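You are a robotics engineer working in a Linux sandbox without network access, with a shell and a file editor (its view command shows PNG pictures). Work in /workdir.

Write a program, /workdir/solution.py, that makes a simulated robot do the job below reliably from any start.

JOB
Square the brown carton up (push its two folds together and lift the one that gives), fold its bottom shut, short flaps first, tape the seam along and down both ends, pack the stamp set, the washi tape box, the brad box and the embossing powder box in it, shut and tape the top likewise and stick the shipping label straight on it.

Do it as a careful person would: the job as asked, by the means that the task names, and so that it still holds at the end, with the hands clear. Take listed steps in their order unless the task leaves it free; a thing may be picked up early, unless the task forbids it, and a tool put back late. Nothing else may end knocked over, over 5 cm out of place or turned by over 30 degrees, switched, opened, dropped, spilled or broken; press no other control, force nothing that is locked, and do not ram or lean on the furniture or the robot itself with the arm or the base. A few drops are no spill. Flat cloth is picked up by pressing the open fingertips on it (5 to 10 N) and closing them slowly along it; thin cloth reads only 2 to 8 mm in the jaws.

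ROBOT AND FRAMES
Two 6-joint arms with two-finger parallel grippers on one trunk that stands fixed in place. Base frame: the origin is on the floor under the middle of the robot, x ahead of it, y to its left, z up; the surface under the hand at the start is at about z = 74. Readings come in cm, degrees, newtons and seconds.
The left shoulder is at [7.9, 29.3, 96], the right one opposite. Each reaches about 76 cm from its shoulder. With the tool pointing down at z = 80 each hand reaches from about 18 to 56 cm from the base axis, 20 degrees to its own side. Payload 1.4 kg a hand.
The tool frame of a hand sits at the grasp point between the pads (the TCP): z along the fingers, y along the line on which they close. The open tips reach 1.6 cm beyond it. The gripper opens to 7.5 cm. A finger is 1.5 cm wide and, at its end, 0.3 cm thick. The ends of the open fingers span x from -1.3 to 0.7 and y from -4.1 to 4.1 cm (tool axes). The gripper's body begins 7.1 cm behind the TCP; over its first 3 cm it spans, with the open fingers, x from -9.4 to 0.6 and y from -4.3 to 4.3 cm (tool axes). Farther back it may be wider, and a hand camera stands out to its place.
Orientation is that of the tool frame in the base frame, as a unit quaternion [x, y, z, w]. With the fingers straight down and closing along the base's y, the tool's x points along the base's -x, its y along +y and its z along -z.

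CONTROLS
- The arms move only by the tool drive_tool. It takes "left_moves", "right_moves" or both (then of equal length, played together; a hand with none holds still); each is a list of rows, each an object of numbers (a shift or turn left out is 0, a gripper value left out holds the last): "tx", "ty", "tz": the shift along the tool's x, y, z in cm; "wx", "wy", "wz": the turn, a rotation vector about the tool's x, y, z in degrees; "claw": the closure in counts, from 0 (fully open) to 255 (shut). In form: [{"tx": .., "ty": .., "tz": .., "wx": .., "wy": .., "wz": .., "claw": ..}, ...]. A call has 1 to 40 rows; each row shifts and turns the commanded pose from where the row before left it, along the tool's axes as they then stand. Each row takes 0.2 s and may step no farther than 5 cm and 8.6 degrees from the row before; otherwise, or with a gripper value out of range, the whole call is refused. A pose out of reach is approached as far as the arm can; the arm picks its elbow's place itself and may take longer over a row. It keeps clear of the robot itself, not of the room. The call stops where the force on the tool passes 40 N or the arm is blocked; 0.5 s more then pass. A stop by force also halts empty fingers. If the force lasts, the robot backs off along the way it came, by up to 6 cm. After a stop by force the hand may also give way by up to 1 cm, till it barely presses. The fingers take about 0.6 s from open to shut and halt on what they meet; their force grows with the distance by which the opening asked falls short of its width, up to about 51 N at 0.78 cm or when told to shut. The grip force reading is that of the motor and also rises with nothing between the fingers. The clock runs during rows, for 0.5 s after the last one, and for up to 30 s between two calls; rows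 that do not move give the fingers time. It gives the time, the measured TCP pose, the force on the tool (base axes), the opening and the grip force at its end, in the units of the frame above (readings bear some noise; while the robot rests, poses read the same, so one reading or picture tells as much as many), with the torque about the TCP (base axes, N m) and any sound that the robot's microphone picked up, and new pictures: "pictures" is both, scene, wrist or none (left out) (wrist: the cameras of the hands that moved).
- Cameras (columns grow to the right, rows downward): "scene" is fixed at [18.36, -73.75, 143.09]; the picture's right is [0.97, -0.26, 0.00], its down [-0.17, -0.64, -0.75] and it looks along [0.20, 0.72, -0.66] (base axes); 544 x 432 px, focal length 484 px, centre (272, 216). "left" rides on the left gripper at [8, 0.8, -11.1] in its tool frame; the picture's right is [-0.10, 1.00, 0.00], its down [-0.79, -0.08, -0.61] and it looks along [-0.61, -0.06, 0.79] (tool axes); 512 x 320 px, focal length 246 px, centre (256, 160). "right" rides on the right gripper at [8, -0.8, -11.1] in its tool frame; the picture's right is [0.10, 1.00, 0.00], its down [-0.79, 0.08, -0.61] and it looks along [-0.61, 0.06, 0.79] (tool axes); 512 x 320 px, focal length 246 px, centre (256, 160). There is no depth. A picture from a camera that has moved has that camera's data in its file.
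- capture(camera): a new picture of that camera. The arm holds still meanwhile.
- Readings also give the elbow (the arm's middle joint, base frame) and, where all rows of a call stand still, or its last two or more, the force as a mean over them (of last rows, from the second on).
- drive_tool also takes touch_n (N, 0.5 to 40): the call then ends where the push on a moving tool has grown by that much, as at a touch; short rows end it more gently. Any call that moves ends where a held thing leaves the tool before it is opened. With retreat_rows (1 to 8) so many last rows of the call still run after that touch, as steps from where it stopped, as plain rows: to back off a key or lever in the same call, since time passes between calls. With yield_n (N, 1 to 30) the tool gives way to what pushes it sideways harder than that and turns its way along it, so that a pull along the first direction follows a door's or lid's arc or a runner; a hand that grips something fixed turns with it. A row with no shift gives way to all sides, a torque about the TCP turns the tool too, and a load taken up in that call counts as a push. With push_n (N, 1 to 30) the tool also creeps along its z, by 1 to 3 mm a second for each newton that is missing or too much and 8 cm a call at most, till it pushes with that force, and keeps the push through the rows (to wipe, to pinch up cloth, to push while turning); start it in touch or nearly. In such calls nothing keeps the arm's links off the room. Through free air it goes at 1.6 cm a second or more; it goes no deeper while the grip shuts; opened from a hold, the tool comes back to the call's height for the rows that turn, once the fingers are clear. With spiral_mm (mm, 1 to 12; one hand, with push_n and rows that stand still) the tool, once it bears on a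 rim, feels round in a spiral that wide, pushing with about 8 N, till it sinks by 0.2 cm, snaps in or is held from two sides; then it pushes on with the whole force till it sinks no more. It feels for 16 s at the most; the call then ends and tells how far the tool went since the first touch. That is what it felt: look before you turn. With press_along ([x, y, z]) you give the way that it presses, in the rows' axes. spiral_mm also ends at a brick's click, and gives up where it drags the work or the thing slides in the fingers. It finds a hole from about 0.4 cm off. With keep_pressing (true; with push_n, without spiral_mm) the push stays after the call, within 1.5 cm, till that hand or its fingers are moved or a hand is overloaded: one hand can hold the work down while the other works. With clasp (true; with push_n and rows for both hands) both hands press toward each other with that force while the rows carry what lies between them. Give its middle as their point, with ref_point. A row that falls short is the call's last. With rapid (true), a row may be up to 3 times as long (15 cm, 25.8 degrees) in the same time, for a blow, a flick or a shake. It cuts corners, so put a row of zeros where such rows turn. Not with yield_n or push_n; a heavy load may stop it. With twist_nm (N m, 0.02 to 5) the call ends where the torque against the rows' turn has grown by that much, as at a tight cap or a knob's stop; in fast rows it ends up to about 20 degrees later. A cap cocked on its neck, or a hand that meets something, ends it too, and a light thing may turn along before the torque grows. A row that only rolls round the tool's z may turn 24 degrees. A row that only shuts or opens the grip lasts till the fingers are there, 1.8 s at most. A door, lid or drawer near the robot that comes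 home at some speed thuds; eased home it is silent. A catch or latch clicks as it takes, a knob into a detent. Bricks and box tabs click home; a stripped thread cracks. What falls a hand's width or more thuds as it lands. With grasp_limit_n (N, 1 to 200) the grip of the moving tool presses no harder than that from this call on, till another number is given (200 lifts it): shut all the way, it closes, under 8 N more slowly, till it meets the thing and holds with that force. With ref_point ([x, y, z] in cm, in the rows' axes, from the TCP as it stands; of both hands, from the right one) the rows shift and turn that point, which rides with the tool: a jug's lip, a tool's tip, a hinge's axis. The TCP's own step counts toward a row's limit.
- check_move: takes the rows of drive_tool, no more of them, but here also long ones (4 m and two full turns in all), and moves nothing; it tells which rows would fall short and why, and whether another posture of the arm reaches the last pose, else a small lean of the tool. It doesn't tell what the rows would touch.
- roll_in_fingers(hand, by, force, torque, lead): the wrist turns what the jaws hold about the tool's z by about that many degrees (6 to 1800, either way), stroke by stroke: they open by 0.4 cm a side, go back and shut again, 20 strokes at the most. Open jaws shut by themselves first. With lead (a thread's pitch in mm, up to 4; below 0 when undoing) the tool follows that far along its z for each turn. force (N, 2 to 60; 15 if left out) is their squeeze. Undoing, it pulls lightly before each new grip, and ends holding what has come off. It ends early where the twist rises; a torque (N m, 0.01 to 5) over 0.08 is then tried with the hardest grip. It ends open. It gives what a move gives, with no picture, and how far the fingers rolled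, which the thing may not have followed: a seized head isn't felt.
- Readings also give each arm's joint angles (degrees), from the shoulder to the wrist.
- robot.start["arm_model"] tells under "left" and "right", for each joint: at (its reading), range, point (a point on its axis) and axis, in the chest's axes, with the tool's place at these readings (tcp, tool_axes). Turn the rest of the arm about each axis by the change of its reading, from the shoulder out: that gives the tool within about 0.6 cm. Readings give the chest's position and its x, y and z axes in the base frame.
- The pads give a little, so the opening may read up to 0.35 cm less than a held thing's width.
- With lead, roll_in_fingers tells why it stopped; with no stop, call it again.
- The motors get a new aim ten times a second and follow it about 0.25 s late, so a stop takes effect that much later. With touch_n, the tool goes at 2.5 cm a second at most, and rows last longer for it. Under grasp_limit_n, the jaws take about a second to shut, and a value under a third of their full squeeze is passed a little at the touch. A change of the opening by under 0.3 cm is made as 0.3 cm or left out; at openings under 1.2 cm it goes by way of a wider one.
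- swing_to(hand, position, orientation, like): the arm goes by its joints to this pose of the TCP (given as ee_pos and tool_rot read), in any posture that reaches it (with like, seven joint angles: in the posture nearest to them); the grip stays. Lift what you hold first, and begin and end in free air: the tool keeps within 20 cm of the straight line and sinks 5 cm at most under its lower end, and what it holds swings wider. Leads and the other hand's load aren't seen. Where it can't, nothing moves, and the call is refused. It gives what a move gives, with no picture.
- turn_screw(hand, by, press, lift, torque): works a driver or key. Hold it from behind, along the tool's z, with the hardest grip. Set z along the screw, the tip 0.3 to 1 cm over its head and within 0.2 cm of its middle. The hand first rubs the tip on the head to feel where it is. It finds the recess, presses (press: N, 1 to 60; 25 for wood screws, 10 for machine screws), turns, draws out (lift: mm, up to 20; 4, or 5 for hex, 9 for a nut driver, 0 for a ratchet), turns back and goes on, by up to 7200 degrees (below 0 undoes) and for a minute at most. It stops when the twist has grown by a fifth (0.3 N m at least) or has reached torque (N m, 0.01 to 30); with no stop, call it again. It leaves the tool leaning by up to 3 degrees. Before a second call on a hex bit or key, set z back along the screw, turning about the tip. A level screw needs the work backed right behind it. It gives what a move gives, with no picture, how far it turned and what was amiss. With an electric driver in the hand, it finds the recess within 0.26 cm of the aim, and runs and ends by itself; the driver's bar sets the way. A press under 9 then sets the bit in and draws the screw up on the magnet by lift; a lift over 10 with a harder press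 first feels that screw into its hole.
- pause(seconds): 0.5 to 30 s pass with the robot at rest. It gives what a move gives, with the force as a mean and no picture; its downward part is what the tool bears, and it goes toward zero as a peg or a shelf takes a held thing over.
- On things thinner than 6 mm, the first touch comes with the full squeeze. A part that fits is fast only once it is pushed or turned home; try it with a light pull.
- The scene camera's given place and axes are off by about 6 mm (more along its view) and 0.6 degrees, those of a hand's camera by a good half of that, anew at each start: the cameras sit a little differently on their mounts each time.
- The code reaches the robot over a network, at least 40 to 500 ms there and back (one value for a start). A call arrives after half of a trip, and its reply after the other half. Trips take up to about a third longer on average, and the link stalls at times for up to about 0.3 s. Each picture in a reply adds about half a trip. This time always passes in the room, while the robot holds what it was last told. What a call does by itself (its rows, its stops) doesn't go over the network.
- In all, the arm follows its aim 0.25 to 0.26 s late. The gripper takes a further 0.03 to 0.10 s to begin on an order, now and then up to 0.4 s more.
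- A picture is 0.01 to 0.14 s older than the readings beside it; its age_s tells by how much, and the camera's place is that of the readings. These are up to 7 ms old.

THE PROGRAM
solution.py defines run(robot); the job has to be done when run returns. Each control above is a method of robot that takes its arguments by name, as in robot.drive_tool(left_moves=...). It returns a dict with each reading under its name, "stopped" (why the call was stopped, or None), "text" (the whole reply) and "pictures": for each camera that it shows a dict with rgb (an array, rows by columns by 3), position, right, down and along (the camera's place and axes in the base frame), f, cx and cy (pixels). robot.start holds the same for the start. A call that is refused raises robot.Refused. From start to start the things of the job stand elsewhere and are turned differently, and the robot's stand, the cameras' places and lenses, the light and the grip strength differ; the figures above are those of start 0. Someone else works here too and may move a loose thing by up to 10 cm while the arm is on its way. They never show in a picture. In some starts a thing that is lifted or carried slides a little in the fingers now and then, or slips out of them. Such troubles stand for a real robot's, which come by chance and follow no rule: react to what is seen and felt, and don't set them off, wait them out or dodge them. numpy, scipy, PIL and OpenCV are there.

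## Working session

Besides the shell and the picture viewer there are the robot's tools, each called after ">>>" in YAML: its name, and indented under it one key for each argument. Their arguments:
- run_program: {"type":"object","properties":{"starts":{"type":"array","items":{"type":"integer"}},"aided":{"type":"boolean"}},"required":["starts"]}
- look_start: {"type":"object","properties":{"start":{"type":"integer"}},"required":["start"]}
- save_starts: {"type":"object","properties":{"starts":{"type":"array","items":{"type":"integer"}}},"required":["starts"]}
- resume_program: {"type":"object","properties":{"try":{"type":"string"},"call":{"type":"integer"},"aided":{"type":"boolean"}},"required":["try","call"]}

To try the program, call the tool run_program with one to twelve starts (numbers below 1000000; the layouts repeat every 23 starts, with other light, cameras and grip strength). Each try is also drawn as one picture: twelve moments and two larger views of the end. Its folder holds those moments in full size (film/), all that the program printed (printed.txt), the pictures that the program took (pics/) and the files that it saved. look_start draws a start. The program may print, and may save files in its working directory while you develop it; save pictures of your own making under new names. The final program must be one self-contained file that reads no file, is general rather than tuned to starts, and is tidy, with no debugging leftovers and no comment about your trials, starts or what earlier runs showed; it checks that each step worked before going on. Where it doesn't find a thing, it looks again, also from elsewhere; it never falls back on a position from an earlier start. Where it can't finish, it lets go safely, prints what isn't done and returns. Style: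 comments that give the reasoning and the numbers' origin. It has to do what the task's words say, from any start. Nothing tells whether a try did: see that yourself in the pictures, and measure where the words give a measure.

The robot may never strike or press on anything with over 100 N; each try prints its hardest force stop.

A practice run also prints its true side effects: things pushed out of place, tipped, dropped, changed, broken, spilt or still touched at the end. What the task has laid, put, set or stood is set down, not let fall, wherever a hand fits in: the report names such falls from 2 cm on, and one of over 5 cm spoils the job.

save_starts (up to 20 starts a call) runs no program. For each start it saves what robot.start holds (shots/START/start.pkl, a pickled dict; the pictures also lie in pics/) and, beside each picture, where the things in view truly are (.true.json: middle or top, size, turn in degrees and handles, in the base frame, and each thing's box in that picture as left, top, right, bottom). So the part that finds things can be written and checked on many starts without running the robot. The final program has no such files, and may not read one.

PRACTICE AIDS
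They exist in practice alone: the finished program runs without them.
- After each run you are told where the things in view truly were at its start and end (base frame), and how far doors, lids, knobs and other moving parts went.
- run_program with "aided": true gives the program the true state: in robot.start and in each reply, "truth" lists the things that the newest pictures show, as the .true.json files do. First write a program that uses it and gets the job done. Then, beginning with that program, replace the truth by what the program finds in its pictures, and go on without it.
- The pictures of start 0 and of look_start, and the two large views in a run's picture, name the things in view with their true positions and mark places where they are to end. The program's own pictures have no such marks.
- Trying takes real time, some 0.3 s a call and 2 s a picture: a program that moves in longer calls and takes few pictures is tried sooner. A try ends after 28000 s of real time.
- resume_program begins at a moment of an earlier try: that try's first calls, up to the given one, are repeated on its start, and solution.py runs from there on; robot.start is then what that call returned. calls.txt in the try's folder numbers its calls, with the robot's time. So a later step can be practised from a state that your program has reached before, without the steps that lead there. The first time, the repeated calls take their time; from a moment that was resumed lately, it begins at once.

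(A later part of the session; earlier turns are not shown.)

```bash
cd /workdir && cat src/a_kin.py src/b_arm.py
```

```text
import contextlib
import functools
import itertools
import math

import cv2
import numpy as np
from scipy.optimize import least_squares
from scipy.sparse.csgraph import dijkstra
from scipy.spatial.distance import cdist
from scipy.spatial.transform import Rotation

X, Y, Z = np.eye(3)
O = np.zeros(3)
SIDES = ("left", "right")
TABLE = 74.0


class Trouble(Exception):
    """A step did not work."""


class NoRoom(Trouble):
    """Other things leave the carton or the hands at it no room."""


class NoWay(Trouble):
    """No free way to a pose was found."""


class Stopped(Trouble):
    """The robot cut a move short."""


# ------------------------------------------------------------------ geometry


def V(*a):
    return np.array(a, float)


def norm(v):
    return float(np.linalg.norm(v))


def unit(v):
    return np.asarray(v, float) / np.linalg.norm(v)


def cos(deg):
    return np.cos(np.radians(deg))


def sin(deg):
    return np.sin(np.radians(deg))


def wrap(deg, period=360.0):
    return (deg + period / 2) % period - period / 2


def turn(v):
    """The matrix of a rotation vector in degrees."""
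    return cv2.Rodrigues(np.radians(np.asarray(v, float)))[0]


def rotvec(R):
    return np.degrees(Rotation.from_matrix(R).as_rotvec())


def Rx(deg):
    c, s = math.cos(math.radians(deg)), math.sin(math.radians(deg))
    return np.array([[1, 0, 0], [0, c, -s], [0, s, c]])


def Ry(deg):
    c, s = math.cos(math.radians(deg)), math.sin(math.radians(deg))
    return np.array([[c, 0, s], [0, 1, 0], [-s, 0, c]])


def Rz(deg):
    c, s = math.cos(math.radians(deg)), math.sin(math.radians(deg))
    return np.array([[c, -s, 0], [s, c, 0], [0, 0, 1]])


def heading(R):
    """The angle of the axes about the vertical, taken from their y."""
    return math.degrees(math.atan2(-R[0, 1], R[1, 1]))


def frame(z, x):
    """Axes with z as given and x as near to the given one as can be."""
    z = unit(z)
    x = unit(x - (x @ z) * z)
    return np.column_stack([x, np.cross(z, x), z])


CUBE = np.array(list(itertools.product((-0.5, 0.5), repeat=3)))


class Box:
    def __init__(self, centre, R, size):
        self.centre, self.R, self.size = np.asarray(centre, float), R, np.asarray(size, float)

    def corners(self):
        return self.centre + (CUBE * self.size) @ self.R.T

    def distance(self, points):
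        """Signed distance of the points from the box."""
        d = np.abs((points - self.centre) @ self.R) - self.size / 2
        return np.linalg.norm(np.maximum(d, 0), axis=-1) + np.minimum(d.max(-1), 0)


# ---------------------------------------------------------------- kinematics

# Link lengths and joint ranges are those of robot.start["arm_model"]; its third joint is fixed.
UPPER, FORE, FORE_UP, WRIST, HAND, TIP_OFF = 26.4, 24.5, 6.0, 7.4, 16.63, 4.4
Q_LOW, Q_HIGH = V(-148, -88, 2, -88, 2, -118), V(173, 118, 175, 88, 178, 118)
DOWN = np.diag([-1.0, 1.0, -1.0])  # fingers down, camera toward the robot


def shoulder(sign):
    return V(6, 30 * sign, 96)


def chain(sign, q):
    """A point on each joint's axis, the axes, and the tool pose; sign is +1 for the left arm."""
    R1 = Rz(-sign * q[0])
    p2 = shoulder(sign) + 2 * R1[:, 0]
    p3 = p2 + UPPER * (R1 @ Ry(q[1]))[:, 2]
    p4 = p3 + R1 @ Ry(q[1] + q[2] - 90) @ V(FORE, 0, FORE_UP)
    R4 = R1 @ Ry(q[1] + q[2] + q[3] - 180)
    p5 = p4 - WRIST * R4[:, 2]
    R5 = R4 @ Rx(sign * (q[4] - 90))
    R6 = R5 @ Rz(sign * q[5])
    points = np.array([shoulder(sign), p2, p3, p4, p5, p5])
    axes = np.array([-sign * Z, R1[:, 1], R1[:, 1], R1[:, 1], sign * R4[:, 0], sign * R5[:, 2]])
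    return points, axes, p5 + R6 @ V(-TIP_OFF, 0, -HAND), R6 @ DOWN


def forward(sign, q):
    return chain(sign, q)[2:]


def inverse(sign, p, R):
    """Joint angles (elbow up) for a tool pose, and how many cm the wrist could reach farther."""
    w = p - HAND * R[:, 2] - TIP_OFF * R[:, 0] - shoulder(sign)
    yaw = math.atan2(w[1], w[0])
    M = Rz(-math.degrees(yaw)) @ R @ DOWN
    side = math.asin(max(-1.0, min(1.0, -M[1, 2])))
    pitch = math.atan2(M[0, 2], M[2, 2])
    roll = math.atan2(M[1, 0], M[1, 1])
    r = math.hypot(w[0], w[1]) - 2 + WRIST * math.sin(pitch)
    h = w[2] + WRIST * math.cos(pitch)
    fore, d = math.hypot(FORE, FORE_UP), math.hypot(r, h)
    bend = math.acos(max(-1.0, min(1.0, (d * d - UPPER**2 - fore**2) / (2 * UPPER * fore))))
    q2 = math.atan2(r, h) - math.atan2(fore * math.sin(bend), UPPER + fore * math.cos(bend))
    q3 = bend + math.atan2(FORE_UP, FORE)
    q4 = (pitch - q2 - q3) % (2 * math.pi) - math.pi
    return np.degrees([-sign * yaw, q2, q3, q4, sign * side + math.pi / 2, sign * roll]), UPPER + fore - d


# ---------------------------------------------------------------------- arms

TIP = V(-0.3, 0, 1.6)  # the middle of the shut fingertips, in tool axes
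STIFFNESS = V(80, 80, 80, 10, 10, 10)  # N m per radian: joint deflection against the force read
FLEX = V(0, 0.08, 0.05, 0.75, 1, 1)  # degrees per N m that the readings miss: pictures against readings
FRICTION = V(0.22, 0.55, 0.5, 0.4, 0.5, 0.4)  # degrees by which each joint rests short of its aim
# The finger's outline as the hand cameras show it: z, the x of its slanted edge, its thickness.
FINGER = ((1.6, -1.3, 0.3), (0, -1.9, 0.5), (-1.5, -3.0, 0.9), (-3, -4.5, 1.5), (-4.3, -6.7, 2.1),
          (-5.3, -9.4, 2.3), (-6.7, -9.4, 2.3))


# The robot's own stand: its platform, its post and the two arm bases.
STAND = [Box((-4, 0, 80), np.eye(3), (40, 88, 12)), Box((-3, 0, 125), np.eye(3), (14, 14, 80)),
         Box((6, 30, 91), np.eye(3), (13, 12, 12)), Box((6, -30, 91), np.eye(3), (13, 12, 12))]


@functools.lru_cache(maxsize=None)
def hand_shape(width):
    """The hand as balls (x, y, z, radius) in tool axes: fingers, rail, motor, camera."""
    balls = []
    for z, back, thick in FINGER:
        for x in np.linspace(0.6, back, 2 + int(-back / 1.6)):
            balls += [(x, s * (width / 2 + y), z, 0) for s in (1, -1) for y in (0, thick)]
    balls += [(x, y, -8, 0.9) for x in (-8.5, -6.5, -4.4, -2.3, -0.3) for y in (-3.4, -1.2, 1.2, 3.4)]
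    balls += [(-TIP_OFF, 0, z, 3.1) for z in (-10.5, -13, -15.5, -18)]
    balls += [(x, 0, -11.7, 0.9) for x in (0.5, 2.5, 4.5, 6.5)] + [(8.8, 0, -11.9, 2.2)]
    return np.array(balls)


TIP_BALLS = 28  # the first so many of them are the last 3 cm of the fingers


def clearance(balls, boxes):
    if not len(boxes):
        return 99.0
    R, centre, size = (np.array([getattr(box, k) for box in boxes]) for k in ("R", "centre", "size"))
    d = np.abs((balls[:, :3] - centre[:, None]) @ R) - size[:, None] / 2
    outside = np.maximum(d, 0)
    deepest = np.maximum(np.maximum(d[..., 0], d[..., 1]), d[..., 2])
    return (np.sqrt(np.einsum("ijk,ijk->ij", outside, outside)) + np.minimum(deepest, 0) - balls[:, 3]).min()


def separation(a, b):
    return (cdist(a[:, :3], b[:, :3]) - a[:, 3:] - b[:, 3]).min()


class Aim:
    """What a hand is to do: bring its point `at` to p, with axes R, and exert `push` there."""

    def __init__(self, p, R, at=TIP, push=O):
        self.p, self.R, self.at, self.push = np.asarray(p, float), R, at, push

    def pose(self):
        return self.p - self.R @ self.at, self.R

    def moved(self, shift=O, push=O):
        return Aim(self.p + shift, self.R, self.at, push)

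    def toward(self, other, share):
        p = self.p + self.R @ (other.at - self.at)
        R = self.R @ turn(share * rotvec(self.R.T @ other.R))
        return Aim(p + share * (other.p - p), R, other.at, self.push + share * (other.push - self.push))


class Arm:
    """One arm: its calibration, its readings, and the command that it holds."""

    def __init__(self, side, reading):
        self.side, self.sign = side, 1 if side == "left" else -1
        self.error = np.zeros(18)  # joint zeros, base turn and shift, camera turn and shift
        self.load = None  # (weight, centre of mass in tool axes) of what it carries
        self.cargo = np.zeros((0, 4))  # the same thing as balls in tool axes
        self.aim = Aim(O, DOWN)
        self.read(reading)
        self.rest()

    def read(self, reading):
        self.reading = np.array(reading[self.side + "_joint angles"])[[0, 1, 3, 4, 5, 6]]
        self.width = reading[self.side + "_grip_width"]
        self.q = self.reading + FLEX * sum(self.torques(self.reading, self.aim))

    def rest(self):
        """Take the present place as the command, as the robot does after a stop."""
        self.sent, self.lead = self.reading.copy(), np.zeros(6)
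        self.aim = Aim(*self.pose(), at=O)

    def torques(self, q, aim):
        """The joint torques from the arm's own weight, and from the load and the aim's push."""
        points, axes, p, R = chain(self.sign, q + self.error[:6])

        def torque(place, force):
            return np.cross(axes, (place - points) / 100) @ force

        links = torque((points[2] + 2.5 * points[3]) / 3.5, -14 * Z) * (np.arange(6) < 3)
        outside = torque(p + R @ aim.at, -aim.push)
        if self.load:
            outside += torque(p + R @ self.load[1], -self.load[0] * Z)
        return links + torque(p + R @ V(-3.5, 0, -12), -8 * Z), outside

    def command(self, q, aim):
        """The motors bear the arm's own weight, but yield to anything more."""
        own, outside = self.torques(q, aim)
        return q - FLEX * (own + outside) - np.degrees(outside / STIFFNESS)

    def to_world(self, p, R=None, error=None):
        error = self.error if error is None else error
        B, s = turn(error[6:9]), shoulder(self.sign)
        p = s + (p - s) @ B.T + error[9:12]
        return p if R is None else (p, B @ R)

    def pose(self, q=None, error=None):
        """Where the tool truly is at these joint readings."""
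        error = self.error if error is None else error
        return self.to_world(*forward(self.sign, (self.q if q is None else q) + error[:6]), error)

    def point(self):
        """Where the aim's point has got to."""
        p, R = self.pose()
        return p + R @ self.aim.at

    def joints(self, aim):
        """The joint angles at which the tool is at the aim, and how many cm of reach are left."""
        B, s = turn(self.error[6:9]), shoulder(self.sign)
        p, R = aim.pose()
        q, spare = inverse(self.sign, s + B.T @ (p - s - self.error[9:12]), B.T @ R)
        return q - self.error[:6], spare

    def margin(self, aim):
        """Degrees left to the nearest joint limit; a cm of reach counts as 8 of them."""
        q, spare = self.joints(aim)
        both = np.array([q, self.command(q, aim) if self.load or aim.push.any() else q])
        return min((both - Q_LOW).min(), (Q_HIGH - both).min(), 8 * (spare - 0.4), 2 * (both[:, 2].min() - 25))

    def push(self):
        """The force that the aim's point exerts, from how far the joints are held off their command."""
        points, axes, p, R = chain(self.sign, self.q + self.error[:6])
        torque = np.radians(self.sent - self.lead - self.reading) * STIFFNESS + self.torques(self.q, self.aim.moved())[1]
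        weight = 1 / (FRICTION * STIFFNESS)
        J = np.cross(axes, (p + R @ self.aim.at - points) / 100)
        return np.linalg.lstsq(J * weight[:, None], torque * weight, rcond=None)[0]

    def balls(self, q=None, width=None, true=True, cargo=None):
        """The hand, its cargo and the links as balls, where they truly are or where they are read."""
        q = (self.q if q is None else q) + true * self.error[:6]
        points, axes, p, R = chain(self.sign, q)
        hand = np.vstack([hand_shape(round(self.width if width is None else width, 1)),
                          self.cargo if cargo is None else cargo])
        share = np.linspace(0, 1, 7)[:, None]
        links = np.vstack([points[1] + share[3:] * (points[2] - points[1]), points[2] + share * (points[3] - points[2]),
                           (points[3] + points[4]) / 2, points[4] + np.outer((5, 7.5), self.sign * axes[4])])
        centres = np.vstack([p + hand[:, :3] @ R.T, links])
        return np.c_[self.to_world(centres) if true else centres, np.r_[hand[:, 3], np.full(len(links), 3.7)]]


class Body:
    """Both arms, moved through drive_tool."""

    ROW = (4.0, 7.2)  # cm and degrees a row in free air, inside drive_tool's limits

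    def __init__(self, robot):
        self.robot, self.heard = robot, []
        self.left, self.right = self.arms = [Arm(side, robot.start) for side in SIDES]

    def other(self, arm):
        return self.right if arm is self.left else self.left

    def read(self, reply):
        for arm in self.arms:
            arm.read(reply)
        for line in reply["text"].splitlines():
            if line.startswith("heard:"):
                self.heard += [sound.strip() for sound in line[len("heard:"):].split(",")]

    def pause(self, seconds):
        self.read(self.robot.pause(seconds=seconds))

    def send(self, commands, claws=None, **options):
        """Play lists of joint commands, leading each joint by its friction."""
        poses = {}
        for arm, qs in commands.items():
            poses[arm] = [forward(arm.sign, arm.sent)]
            for q in np.clip(qs, Q_LOW + 1, Q_HIGH - 1):
                arm.lead = np.clip(arm.lead + q - (arm.sent - arm.lead), -FRICTION, FRICTION)
                arm.sent = q + arm.lead
                poses[arm].append(forward(arm.sign, arm.sent))
        self.play(poses, claws, **options)

    def play(self, poses, claws=None, **options):
        rows = {arm: [] for arm in poses}
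        for k in range(1, len(next(iter(poses.values())))):
            steps = {arm: (P[k - 1][1].T @ (P[k][0] - P[k - 1][0]), rotvec(P[k - 1][1].T @ P[k][1]))
                     for arm, P in poses.items()}
            n = max(math.ceil(max(norm(t) / 4.95, norm(w) / 8.55, 0.5)) for t, w in steps.values())
            for arm, (t, w) in steps.items():
                for i in range(n):
                    step = [*turn(-w * i / n) @ t / n, *w / n]
                    rows[arm].append(dict(zip(("tx", "ty", "tz", "wx", "wy", "wz"), map(float, step))))
        for arm, width in (claws or {}).items():
            rows[arm][0]["claw"] = round(255 * (1 - min(max(width, 0), 7.5) / 7.5))
        for k in range(0, len(next(iter(rows.values()))), 40):
            reply = self.robot.drive_tool(**{a.side + "_moves": r[k:k + 40] for a, r in rows.items()}, **options)
            self.read(reply)
            if reply["stopped"] or "short by" in reply["text"]:
                for arm in rows:
                    arm.rest()
                raise Stopped(reply["stopped"] or "a pose is out of reach")

    def move(self, paths, step=2.0, swing=6.0, claws=None, **options):
        """Straight from aim to aim, at so many cm and degrees a row; paths maps arms to aims."""
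        paths = {arm: p if isinstance(p, list) else [p] for arm, p in paths.items()}
        commands = {arm: [] for arm in paths}
        for k in range(len(next(iter(paths.values())))):
            n = 1
            for arm, path in paths.items():
                a, b = arm.aim.toward(path[k], 0), path[k]
                n = max(n, norm(b.p - a.p) / step, norm(rotvec(a.R.T @ b.R)) / swing, norm(b.push - a.push) / 1.5)
            n = math.ceil(n)
            for arm, path in paths.items():
                aims = [arm.aim.toward(path[k], (i + 1) / n) for i in range(n)]
                commands[arm] += [arm.command(arm.joints(a)[0], a) for a in aims]
                arm.aim = path[k]
        self.send(commands, claws, **options)

    def room(self, qs, boxes, widths=None):
        """The least gap between the arms in qs, at those readings, and the boxes, the stand and each other.

        The robot guards itself by its readings, while real contact goes by the true places: both count.
        """
        shapes = [{arm: arm.balls(qs.get(arm), (widths or {}).get(arm), true) for arm in self.arms}
                  for true in (True, False)]
        return min(*(separation(*both.values()) for both in shapes),
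                   *(clearance(shapes[0][arm], boxes) for arm in qs),
                   *(clearance(both[arm], STAND) for both in shapes for arm in qs))

    def way(self, start, goal, boxes, widths):
        """Joint waypoints for the arms in goal, round the boxes: a road map, checked as it is used."""
        arms, rng = list(goal), np.random.default_rng(0)
        levers = np.tile(V(45, 45, 40, 28, 22, 16), len(arms)) * np.pi / 180  # cm a degree, at the most

        def split(q):
            return dict(zip(arms, q.reshape(-1, 6)))

        def room(q):
            return self.room(split(q), boxes, widths)

        def free(a, b):
            n = math.ceil(norm((b - a) * levers) / 2.5) + 1
            return all(room(a + (b - a) * k) > need for k in rng.permutation(np.arange(1, n)) / n)

        nodes = [np.concatenate([qs[arm] for arm in arms]) for qs in (start, goal)]
        need = min(2.5, room(nodes[0]) - 0.4, room(nodes[1]) - 0.4)
        if free(*nodes):
            return [goal]
        if len(arms) > 1:
            return None
        checked = {}
        for spread in (10, 18, 28, 40):
            for _ in range(60):
                q = nodes[0] + (nodes[1] - nodes[0]) * np.clip(rng.uniform(-0.4, 1.4), 0, 1)
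                q = np.clip(q + spread * rng.normal(size=6), Q_LOW + 12, Q_HIGH - 12)
                if q[2] > 35 and abs(q[0]) < 95 and room(q) > 3:
                    nodes.append(q)
            cost = cdist(nodes * levers, nodes * levers) + 8
            for (i, j), ok in checked.items():
                cost[i, j] = cost[j, i] = cost[i, j] * ok
            for _ in range(80):
                before = dijkstra(cost, indices=1, return_predecessors=True)[1]
                route = [0]
                while route[-1] >= 0 and route[-1] != 1:
                    route.append(before[route[-1]])
                if route[-1] < 0:
                    break
                for i, j in zip(route, route[1:]):
                    if (i, j) not in checked:
                        checked[i, j] = free(nodes[i], nodes[j])
                    if not checked[i, j]:
                        cost[i, j] = cost[j, i] = 0
                        break
                else:
                    return [split(nodes[i]) for i in route[1:]]
        return None

    def travel(self, aims, boxes, claws=None, pace=1.0):
        """Through free air to the aims: both arms at once where the way is straight, else in turn."""
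        start = {arm: arm.q for arm in aims}
        goal = {arm: np.clip(arm.joints(aim)[0], Q_LOW + 1, Q_HIGH - 1) for arm, aim in aims.items()}
        widths = {arm: max(arm.width, width) for arm, width in (claws or {}).items()}
        waypoints = self.way(start, goal, boxes, widths)
        if waypoints is None:
            if len(aims) == 1:
                raise NoWay("no free way for the %s arm" % next(iter(aims)).side)
            for arm in sorted(aims, key=lambda a: -self.room({a: goal[a]}, [])):
                self.travel({arm: aims[arm]}, boxes, {a: w for a, w in (claws or {}).items() if a is arm}, pace)
            return
        commands = {arm: [] for arm in aims}
        for a, b in zip([start] + waypoints, waypoints):
            n = 0
            for arm in aims:
                P = [forward(arm.sign, a[arm] + (b[arm] - a[arm]) * k / 12) for k in range(13)]
                n = max(n, *(max(norm(p - o) / self.ROW[0], norm(rotvec(Q.T @ R)) / self.ROW[1])
                             for (o, Q), (p, R) in zip(P, P[1:])))
            n = math.ceil(12 * n / pace + 0.01)
            for arm in aims:  # one row of rest at each waypoint keeps the arm from cutting the corner
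                commands[arm] += [arm.command(a[arm] + (b[arm] - a[arm]) * min(1, (k + 1) / n), aims[arm])
                                  for k in range(n + 1)]
        for arm, aim in aims.items():
            arm.aim = aim
        self.send(commands, claws)

    def grip(self, claws, **options):
        self.play({arm: [forward(arm.sign, arm.sent)] * 2 for arm in claws}, claws, **options)

    def settle(self, *arms, within=0.2):
        """Work off what friction has left between the aims and the readings, in free air."""
        for _ in range(3):
            poses = {}
            for arm in arms:
                if norm(arm.point() - arm.aim.p) > within:
                    q = arm.joints(arm.aim)[0]
                    miss, before = q - arm.q, forward(arm.sign, arm.sent)
                    back = (miss * arm.lead < 0) & (np.abs(miss) > 0.2)
                    arm.lead = np.clip(np.where(back, np.sign(miss) * FRICTION, arm.lead + miss), -2.5, 2.5)
                    arm.sent = arm.command(q, arm.aim) + arm.lead
                    poses[arm] = [before, forward(arm.sign, arm.sent)]
            if not poses:
                return
            self.play(poses)
```

```bash
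cd /workdir && cat src/c_things.py src/d_see.py
```

```text
# -------------------------------------------------------------------- things

# Sizes in cm of the four boxes, in the order in which they are packed.
GOODS = {"stamp set": (7.8, 4.8, 3.0), "washi tape box": (7.2, 4.6, 3.8), "brad box": (6.4, 4.2, 2.4),
         "embossing powder box": (6.8, 4.4, 3.4)}
# The tape gun's frame: x from the handle to the roller, y to the blade's side, z along the roll's axle.
ROLL, ROLLER, GUN_HEIGHT = V(3.8, 0.9, 0), V(14.15, -5.05, 0), 2.9
LABEL_HEIGHT = 7.5
# The carton between its creases: width, length, height; its flaps' reach and the card's thickness.
WIDTH, LENGTH, HEIGHT, FLAP, CARD = 14.0, 20.0, 9.6, 7.1, 0.35


def ring(centre, radius):
    angles = np.arange(0, 360, 15)
    return centre + radius * np.c_[cos(angles), sin(angles), 0 * angles]


class Thing:
    """A rigid thing: its pose, the convex one-coloured parts it is seen by, and the boxes it fills."""

    def __init__(self, name, height, parts, solids):
        self.name, self.height, self.parts, self.solids = name, height, parts, solids
        self.p = self.R = None

    def on_table(self, x):
        return V(x[0], x[1], TABLE + self.height), Rz(x[2])

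    def place(self):
        return V(*self.p[:2], heading(self.R))

    def boxes(self):
        return [Box(self.p + self.R @ V(*centre), self.R, size) for centre, size in self.solids]


def make_things():
    things = [Thing(name, size[2] / 2, [(name, CUBE * size)], [(O, size)]) for name, size in GOODS.items()]
    handle = V(-8.65, -1.85, -0.1) + CUBE * (12.7, 2.05, 3.35)
    things.append(Thing("tape gun", GUN_HEIGHT, [("red", ring(ROLL + 2.65 * Z, 3.75)), ("red", handle)],
                        [((-8.7, -1.8, 0), (13, 2.3, 3.6)), (ROLL, (9.8, 9.8, 5.6)), ((12, -3, 0), (6.5, 6, 5.6))]))
    things.append(Thing("label", LABEL_HEIGHT, [("white", CUBE * (11.4, 7.6, 0))],
                        [(O, (11.4, 7.6, 0.2)), ((2.6, 0, -3.8), (11.8, 12, 7.5))]))
    return {thing.name: thing for thing in things}


def cut_up(start, side):
    """A straight edge as pieces of about 2 cm."""
    cuts = start + np.linspace(0.03, 0.97, round(norm(side) / 2) + 1)[:, None] * side
    return list(zip(cuts, cuts[1:]))


class Carton:
    """The carton's frame: x across, y along, z to the end in hand, from the middle of its four walls.

    Walls and flaps count +x, +y, -x, -y; flaps[0] are those at +z. Flap angles count inward from
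    the wall's plane, and `shear` is the angle between the walls: 90 when it is square.
    """

    def __init__(self, p, R, shear=90.0):
        self.p, self.R, self.shear, self.flaps = p, R, shear, np.zeros((2, 4))

    def panels(self):
        """The walls, then the flaps, in the card's middle: each a corner and its two sides."""
        across = WIDTH / 2 * V(sin(self.shear), -cos(self.shear), 0)
        corners = [i * across + j * LENGTH / 2 * Y for i, j in ((1, -1), (1, 1), (-1, 1), (-1, -1), (1, -1))]
        walls, flaps = [], [[], []]
        for k, (a, b) in enumerate(zip(corners, corners[1:])):
            along = unit(b - a)
            out = np.cross(along, Z)
            walls.append([a + out * CARD / 2 - HEIGHT / 2 * Z, b - a, HEIGHT * Z])
            slot = 0.35 * along
            for end, up in enumerate((Z, -Z)):
                c, s = cos(self.flaps[end, k]), sin(self.flaps[end, k])
                hinge = a + slot + (HEIGHT / 2 - 0.4 * (k % 2)) * up
                flaps[end].append([hinge + (c * out + s * up) * CARD / 2, b - a - 2 * slot, FLAP * (c * up - s * out)])
        panels = np.array(walls + flaps[0] + flaps[1]) @ self.R.T
        panels[:, 0] += self.p
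        return panels

    def is_tube(self):
        """Opened, but with no flap folded in to keep it square."""
        return self.shear > 20 and self.flaps.max() < 20

    def corners(self):
        a, u, v = self.panels().transpose(1, 0, 2)
        return np.vstack([a, a + u, a + v, a + u + v])

    def moved(self, spot, R):
        """A copy with other axes that rests on the table at the spot."""
        other = Carton(V(*spot[:2], 0), R, self.shear)
        other.flaps = self.flaps.copy()
        other.p[2] = TABLE + CARD / 2 - other.corners()[:, 2].min()
        return other

    def placed(self, spot, yaw):
        return self.moved(spot, Rz(yaw - heading(self.R)) @ self.R)

    def folded(self, first, *angles):
        """A copy with the upper long flaps (first = 0) or short flaps (1) at these angles."""
        other = self.moved(self.p, self.R)
        other.flaps[0, first::2] = angles
        return other

    def sheared(self, shear):
        """A copy that lies on the same wall, opened to another angle."""
        shift = WIDTH / 2 * (cos(self.shear) - cos(shear)) * self.R[:, 1]
        return Carton(O, self.R, shear).moved(self.p + shift, self.R)

    def balls(self):
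        return np.insert(self.edges()[0][:, 0], 3, CARD / 2, axis=1)

    def boxes(self):
        return [Box(a + (u + v) / 2, frame(np.cross(u, v), u), (norm(u), norm(v), CARD)) for a, u, v in self.panels()]

    def edges(self):
        """The panels' edges cut into pieces of about 2 cm, and the panel that each belongs to."""
        pieces, owners = [], []
        for k, (a, u, v) in enumerate(self.panels()):
            shut = k >= 4 and self.flaps.flat[k - 4] > 89 and k % 2 == 0  # then the tape hides its edge
            for start, side in [(a, v)] if k < 4 else [(a, v), (a + u, v), (a, u), (a + v, u)][:4 - shut]:
                pieces += cut_up(start, side)
                owners += [k] * (len(pieces) - len(owners))
        return np.array(pieces), np.array(owners)

    def hides(self, eye, points, owners):
        """Which of the points a panel other than their own hides from the eye."""
        hidden = np.zeros(len(points), bool)
        for k, (a, u, v) in enumerate(self.panels()):
            normal = unit(np.cross(u, v))
            share = ((a - points) @ normal) / ((eye - points) @ normal + 1e-9)
            hits = points + share[:, None] * (eye - points) - a - (u + v) / 2
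            inside = (np.abs(hits @ unit(u)) < norm(u) / 2 - 0.25) & (np.abs(hits @ unit(v)) < norm(v) / 2 - 0.25)
            hidden |= inside & (share > 0.002) & (share < 1) & (owners != k)
        return hidden


# -------------------------------------------------------------------- seeing

# Each colour is a polygon of (log red/green, log blue/green), which shadows hardly change.
COLOURS = {
    "stamp set": ((0.56, -0.68), (0.8, -0.72), (1.15, -1.2), (1.3, -3), (0.8, -3), (0.71, -1.4), (0.63, -1)),
    "washi tape box": ((0.15, 0.04), (0.8, -0.03), (0.9, 0.9), (0.15, 0.9)),
    "brad box": ((-0.6, -0.55), (0.04, -0.55), (0, -0.8), (0.12, -1.4), (0.2, -3), (-0.6, -3)),
    "embossing powder box": ((0.06, -0.72), (0.23, -0.72), (0.35, -1), (0.5, -1.5), (0.6, -3), (0.22, -3), (0.14, -1.4)),
    "red": ((0.66, -0.05), (2.5, -0.05), (2.5, -0.9), (1, -0.85), (0.66, -0.5)),
    "tape": ((0.42, -0.85), (0.58, -0.8), (0.7, -1.4), (0.75, -2), (0.55, -2), (0.48, -1.3)),
    "white": ((-0.2, 0.1), (0.12, 0.1), (0.19, -0.3), (-0.2, -0.3)),
}
SPOKES = ring(O, 1)[:, :2]
BEARINGS = 16  # directions in which edges are told apart


@functools.lru_cache(maxsize=None)
def colour_table():
    table = np.zeros((256, 256), np.uint8)
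    for k, polygon in enumerate(COLOURS.values()):
        cv2.fillPoly(table, [np.round(40 * np.array(polygon) + 128).astype(np.int32)], k + 1)
    return table


def find_ridges(rgb):
    """For each bearing, the crests of the brightness and colour steps that run that way (0 to 255)."""
    log = np.log(rgb.astype(np.float32) + 20)
    channels = [log.mean(2), 0.7 * (log[..., 0] - log[..., 2])]
    y, x = np.mgrid[-8:9, -8:9]
    angles, steps, ridges = np.arange(BEARINGS) * 180 / BEARINGS, [], []
    for angle in angles:
        t, n = x * cos(angle) + y * sin(angle), y * cos(angle) - x * sin(angle)
        kernel = n * np.exp(-t * t / 28 - n * n / 1.8)
        steps.append(cv2.magnitude(*(cv2.filter2D(c, -1, kernel / (kernel * n).sum()) for c in channels)))
    strongest = np.max(steps, axis=0)
    for angle, step in zip(angles, steps):
        def beside(image, by):
            return [cv2.warpAffine(image, np.array([[1, 0, -k * sin(angle)], [0, 1, k * cos(angle)]]), step.shape[::-1])
                    for k in (by, -by)]

        # Wood grain has more of the same on both sides; an edge of the card is plain on one side at least.
        grain = np.minimum(*beside(cv2.GaussianBlur(step, (0, 0), 2.2), 7))
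        crest = (step >= np.maximum(*beside(step, 1))) & (step > 0.7 * strongest)
        strength = np.maximum(step - 1.6 * grain - 0.002, 0)
        ridges.append((255 * crest * np.tanh(strength / 0.018)).astype(np.uint8))
    return ridges


class View:
    """One picture, with the way from the calibration to its camera's pose."""

    def __init__(self, picture, owner, arms):
        self.owner, self.rgb, self.f = owner, np.asarray(picture["rgb"]), picture["f"]
        self.middle, self.size = V(picture["cx"], picture["cy"]) - 0.5, V(*self.rgb.shape[1::-1])
        u, _, v = np.linalg.svd(np.column_stack([picture[k] for k in ("right", "down", "along")]))
        self.mount = V(*picture["position"]), u @ v
        self.arms = {arm: (arm.q.copy(), arm.width, arm.cargo) for arm in arms}
        if owner in self.arms:
            p, R = forward(owner.sign, owner.reading)
            self.mount = R.T @ (self.mount[0] - p), R.T @ self.mount[1]
        log = np.log(cv2.GaussianBlur(self.rgb.astype(np.float32), (0, 0), 0.7) + 4)
        chroma = np.clip(40 * (log[..., [0, 2]] - log[..., [1]]) + 128.5, 0, 255).astype(np.uint8)
        self.colours = colour_table()[chroma[..., 1], chroma[..., 0]]
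        light = log.max(2)
        self.colours[light < np.where(self.colours == len(COLOURS), np.log(130), np.log(22))] = 0
        self._blobs, self._ridges = {}, {}
        self.update()

    def pose(self, error):
        """The camera's true pose for these errors; their last six are its own turn and shift."""
        p, R = self.mount[0] + error[-3:], turn(error[-6:-3]) @ self.mount[1]
        if self.owner in self.arms:
            o, Q = self.owner.pose(self.arms[self.owner][0], error)
            return o + Q @ p, Q @ R
        return p, R

    def update(self):
        """Take over the present calibration, and mask the picture's rim and the robot."""
        self.eye = self.pose(self.owner.error)
        mask = np.ones(self.rgb.shape[:2], np.uint8)
        mask[2:-2, 2:-2] = 0
        for arm, (q, width, cargo) in self.arms.items():
            p, R = arm.pose(q)
            slack = 0.15 if arm is self.owner else 0.9
            for side, pair in itertools.product((1, -1), zip(FINGER, FINGER[1:])):
                self.cover(mask, p + V(*[(x, side * (width / 2 + y), z) for z, back, thick in pair
                                         for x in (0.7 + slack, back - slack) for y in (-slack, thick + slack)]) @ R.T)
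            balls = arm.balls(q, width, cargo=cargo[:0])
            balls = balls[(balls[:, 3] > 0) & (self.depth(balls[:, :3]) > balls[:, 3] + 3)]
            for ball, centre in zip(balls, self.project(balls[:, :3])):
                radius = (1.25 * ball[3] + slack) * self.f / self.depth(ball[:3])
                cv2.circle(mask, tuple(centre.astype(int).tolist()), int(radius), 1, -1)
        if self.owner not in self.arms:
            for box in [Box((-4, 0, 84), np.eye(3), (40, 88, 4)), Box((7, -30, 98), np.eye(3), (11, 10, 26))]:
                self.cover(mask, box.corners())
        self.hidden = cv2.dilate(mask, np.ones((5, 5)))

    def cover(self, mask, points):
        if self.depth(points).min() > 1:
            cv2.fillConvexPoly(mask, cv2.convexHull(self.project(points).astype(np.int32)), 1)

    def depth(self, points):
        return (points - self.eye[0]) @ self.eye[1][:, 2]

    def project(self, points, eye=None):
        p, R = eye or self.eye
        d = (points - p) @ R
        return d[..., :2] / np.maximum(d[..., 2:], 1) * self.f + self.middle

    def on_plane(self, pixels, z):
        rays = np.insert((pixels - self.middle) / self.f, 2, 1, axis=-1) @ self.eye[1].T
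        return self.eye[0] + rays * (z - self.eye[0][2]) / np.minimum(rays[..., 2:], -0.05)

    def index(self, pixels):
        u, v = np.moveaxis(np.clip(pixels + 0.5, 0, self.size - 1).astype(int), -1, 0)
        return v, u

    def sees(self, pixels):
        return self.hidden[self.index(pixels)] == 0

    def shows(self, colour, points):
        """Which of the points are in view and of that colour."""
        pixels = self.project(points)
        return self.sees(pixels) & (self.colours[self.index(pixels)] == list(COLOURS).index(colour) + 1)

    def blobs(self, colour):
        """The convex outlines of the patches of a colour."""
        if colour not in self._blobs:
            mask = (self.colours == list(COLOURS).index(colour) + 1).astype(np.uint8)
            for operation in (cv2.MORPH_CLOSE, cv2.MORPH_OPEN):
                mask = cv2.morphologyEx(mask, operation, np.ones((3, 3)))
            contours = cv2.findContours(mask, cv2.RETR_EXTERNAL, cv2.CHAIN_APPROX_SIMPLE)[0]
            hulls = [(cv2.convexHull(c)[:, 0].astype(float), cv2.contourArea(c)) for c in contours]
            self._blobs[colour] = [hull for hull, filled in hulls if filled > max(25, 0.5 * area(hull))]
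        return self._blobs[colour]

    def sight(self, colour, points, within):
        """The patch that best matches these points of a thing, no more than so many cm off."""
        if self.depth(points).min() < 4:
            return None
        pixels = self.project(points)
        expected, reach = area(pixels), within * self.f / self.depth(points).mean()
        found = []
        for blob in self.blobs(colour):
            tips = blob[np.argmax(blob @ SPOKES.T, axis=0)]
            valid, ratio = self.sees(tips), area(blob) / expected
            off = ((tips - pixels[np.argmax(pixels @ SPOKES.T, axis=0)]) * SPOKES).sum(1)[valid]
            if valid.sum() >= 8 and (0.55 if valid.all() else 0.25) < ratio < 1.7 and np.abs(off).max() < reach:
                found.append((np.abs(off).mean(), (tips * SPOKES).sum(1), valid))
        return Sight(self, colour, *min(found, key=lambda f: f[0])[1:]) if found else None

    def ridges(self, blur):
        """For each bearing, how near a sharp straight edge is: 1 on it, 0 from `blur` pixels off."""
        if blur in self._ridges:
            return self._ridges[blur]
        maps = []
        for ridge in find_ridges(self.rgb) if blur == 1 else self.ridges(1):
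            for k in range(blur - 1):
                wider = cv2.dilate(ridge, cv2.getStructuringElement((cv2.MORPH_CROSS, cv2.MORPH_RECT)[k % 2], (3, 3)))
                ridge = cv2.max(ridge, cv2.subtract(wider, 255 // blur))
            maps.append(ridge)
        return self._ridges.setdefault(blur, np.array(maps))

    def along(self, maps, pieces):
        """How well each piece lies on an edge, from -0.2 to 0.8; 0 where it is not in view."""
        a, b = np.moveaxis(self.project(pieces), -2, 0)
        d = b - a
        bearing = np.round(np.arctan2(d[..., 1], d[..., 0]) * BEARINGS / np.pi).astype(int) % BEARINGS
        v, u = self.index((a + b) / 2)
        seen = (self.hidden[v, u] == 0) & (np.abs(d).max(-1) > 2)
        return (maps[bearing, v, u] / 255 - 0.2) * seen, seen


def area(pixels):
    return cv2.contourArea(cv2.convexHull(pixels.astype(np.float32))) + 1


class Sight:
    """How far a patch reaches along each of the spokes, and along which of them it is not cut off."""

    def __init__(self, view, colour, reach, valid):
        self.view, self.colour, self.reach, self.valid = view, colour, reach, valid

    def misfit(self, points, eye=None):
        """In pixels, large ones damped. Blur shrinks a patch by about one all round, so its size is left out."""
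        off = ((self.view.project(points, eye) @ SPOKES.T).max(0) - self.reach)[self.valid] - 1
        return np.arcsinh(off - np.clip(off.mean(), -1, 1) * self.valid.all())


def sights_of(thing, views, within, pose=None):
    p, R = pose or (thing.p, thing.R)
    found = [(view.sight(colour, p + points @ R.T, within), points) for view in views for colour, points in thing.parts]
    return [(sight, points) for sight, points in found if sight]


def fit_pose(sights, pose, x, spread):
    """The parameters of pose(x) that explain the sights; `spread` is how far each may stray."""
    def misfits(y):
        p, R = pose(y)
        return np.concatenate([s.misfit(p + points @ R.T) for s, points in sights] + [2 * (y - x) / spread])

    return least_squares(misfits, x, ftol=1e-4).x


def agreement(sights, p, R):
    """About the number of sights that this pose explains."""
    return sum(np.exp(-(s.misfit(p + points @ R.T) / 1.7)**4).sum() for s, points in sights) / len(SPOKES)


def locate(thing, views, plausible):
    """Try the thing under each patch of its colour, turned every way; gives the best place and its agreement."""
    colour, points = thing.parts[0]
    part, found, tried = points.mean(0), [(0.0, None)], []
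    for view in views:
        for blob in view.blobs(colour):
            spot = view.on_plane((blob.min(0) + blob.max(0)) / 2, TABLE + thing.height + part[2])
            if not plausible(spot) or any(norm(spot - other) < 1 for other in tried):
                continue
            tried.append(spot)
            for yaw in range(-90, 90, 45) if len(thing.parts) == 1 else range(-180, 180, 20):
                x = V(*(spot - Rz(yaw) @ part)[:2], yaw)
                for within in (5, 2):
                    sights = sights_of(thing, views, within, thing.on_table(x))
                    if len({id(points) for _, points in sights}) < len(thing.parts):
                        break
                    x = fit_pose(sights, thing.on_table, x, V(5, 5, 60))
                else:
                    found.append((agreement(sights, *thing.on_table(x)), x))
    return max(found, key=lambda f: f[0])


def match_edges(views, pieces, pivot, reach, swing):
    """Slide and turn wire pieces (a set for each view) over the table until they lie on edges.

    A coarse grid first, then ever finer ones round the best places. Gives x, y, turn and the share found.
    """
    step = 0.9
    places = np.array(list(itertools.product(*(np.arange(-n, n + 1) for n in
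                                               np.ceil([reach / step, reach / step, swing / step / 4])))))
    places = places * step
    while True:
        scores, counts = np.zeros(len(places)), np.zeros(len(places))
        for view, ends in zip(views, pieces):
            maps = view.ridges(int(np.clip(2.4 + 1.1 * step * view.f / max(view.depth(pivot), 15), 3, 14)))
            for angle in np.unique(places[:, 2]):
                some = places[:, 2] == angle
                shifts = pivot + np.insert(places[some, :2], 2, 0, axis=1)
                score, seen = view.along(maps, (ends - pivot) @ Rz(4 * angle).T + shifts[:, None, None])
                scores[some] += score.sum(1)
                counts[some] += seen.sum(1)
        best = np.argsort(-scores)[:int(12 + 80 * step)]
        if step < 0.15:
            weights = np.exp((scores[best] - scores[best[0]]) / 1.5)
            weights *= np.abs(places[best] - places[best[0]]).max(1) < 0.4
            x, y, angle = weights @ places[best] / weights.sum()
            return V(x, y, 0), 4 * angle, scores[best[0]], counts[best[0]]
        step /= 2
        around = step * np.array(list(itertools.product((-1, 0, 1), repeat=3)))
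        places = np.unique(np.round(places[best, None] + around, 4).reshape(-1, 3), axis=0)


def carton_pieces(carton, views, panels=range(12)):
    pieces, owners = carton.edges()
    return [pieces[np.isin(owners, panels) & ~carton.hides(view.eye[0], pieces.mean(1), owners)] for view in views]


def match_carton(carton, views, reach, swing):
    """The carton moved to where the pictures show it, its score, and the score per piece in view."""
    for reach, swing in ((reach, swing), (0.9, 3))[:1 + (reach > 2)]:
        shift, angle, score, count = match_edges(views, carton_pieces(carton, views), carton.p, reach, swing)
        carton = carton.moved(carton.p + shift, Rz(angle) @ carton.R)
    return carton, score, score / max(count, 40)


def match_shear(fit, views):
    """Open or close the walls of a tube step by step, while it lies better on the edges for it."""
    for step in (8, -8, 3, -3):
        while fit[0].is_tube():
            trial = match_carton(fit[0].sheared(fit[0].shear + step), views, 1.8, 3)
            if trial[1] <= fit[1]:
                break
            fit = trial
    return fit


def flap_angle(carton, views, k):
    """The angle at which flap k of the upper end lies best on the pictures' edges; unseen, it stays as it is."""
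    trial, before, scores = carton.moved(carton.p, carton.R), carton.flaps[0, k], []
    angles = np.arange(-45, 109 if k % 2 else 70, 3)
    for trial.flaps[0, k] in angles:
        scores.append(sum(view.along(view.ridges(4), pieces)[0].sum()
                          for view, pieces in zip(views, carton_pieces(trial, views, [4 + k]))))
    return angles[np.argmax(np.convolve(np.pad(scores, 1, "edge"), (1, 2, 1), "valid") - np.abs(angles - before) / 8)]
```

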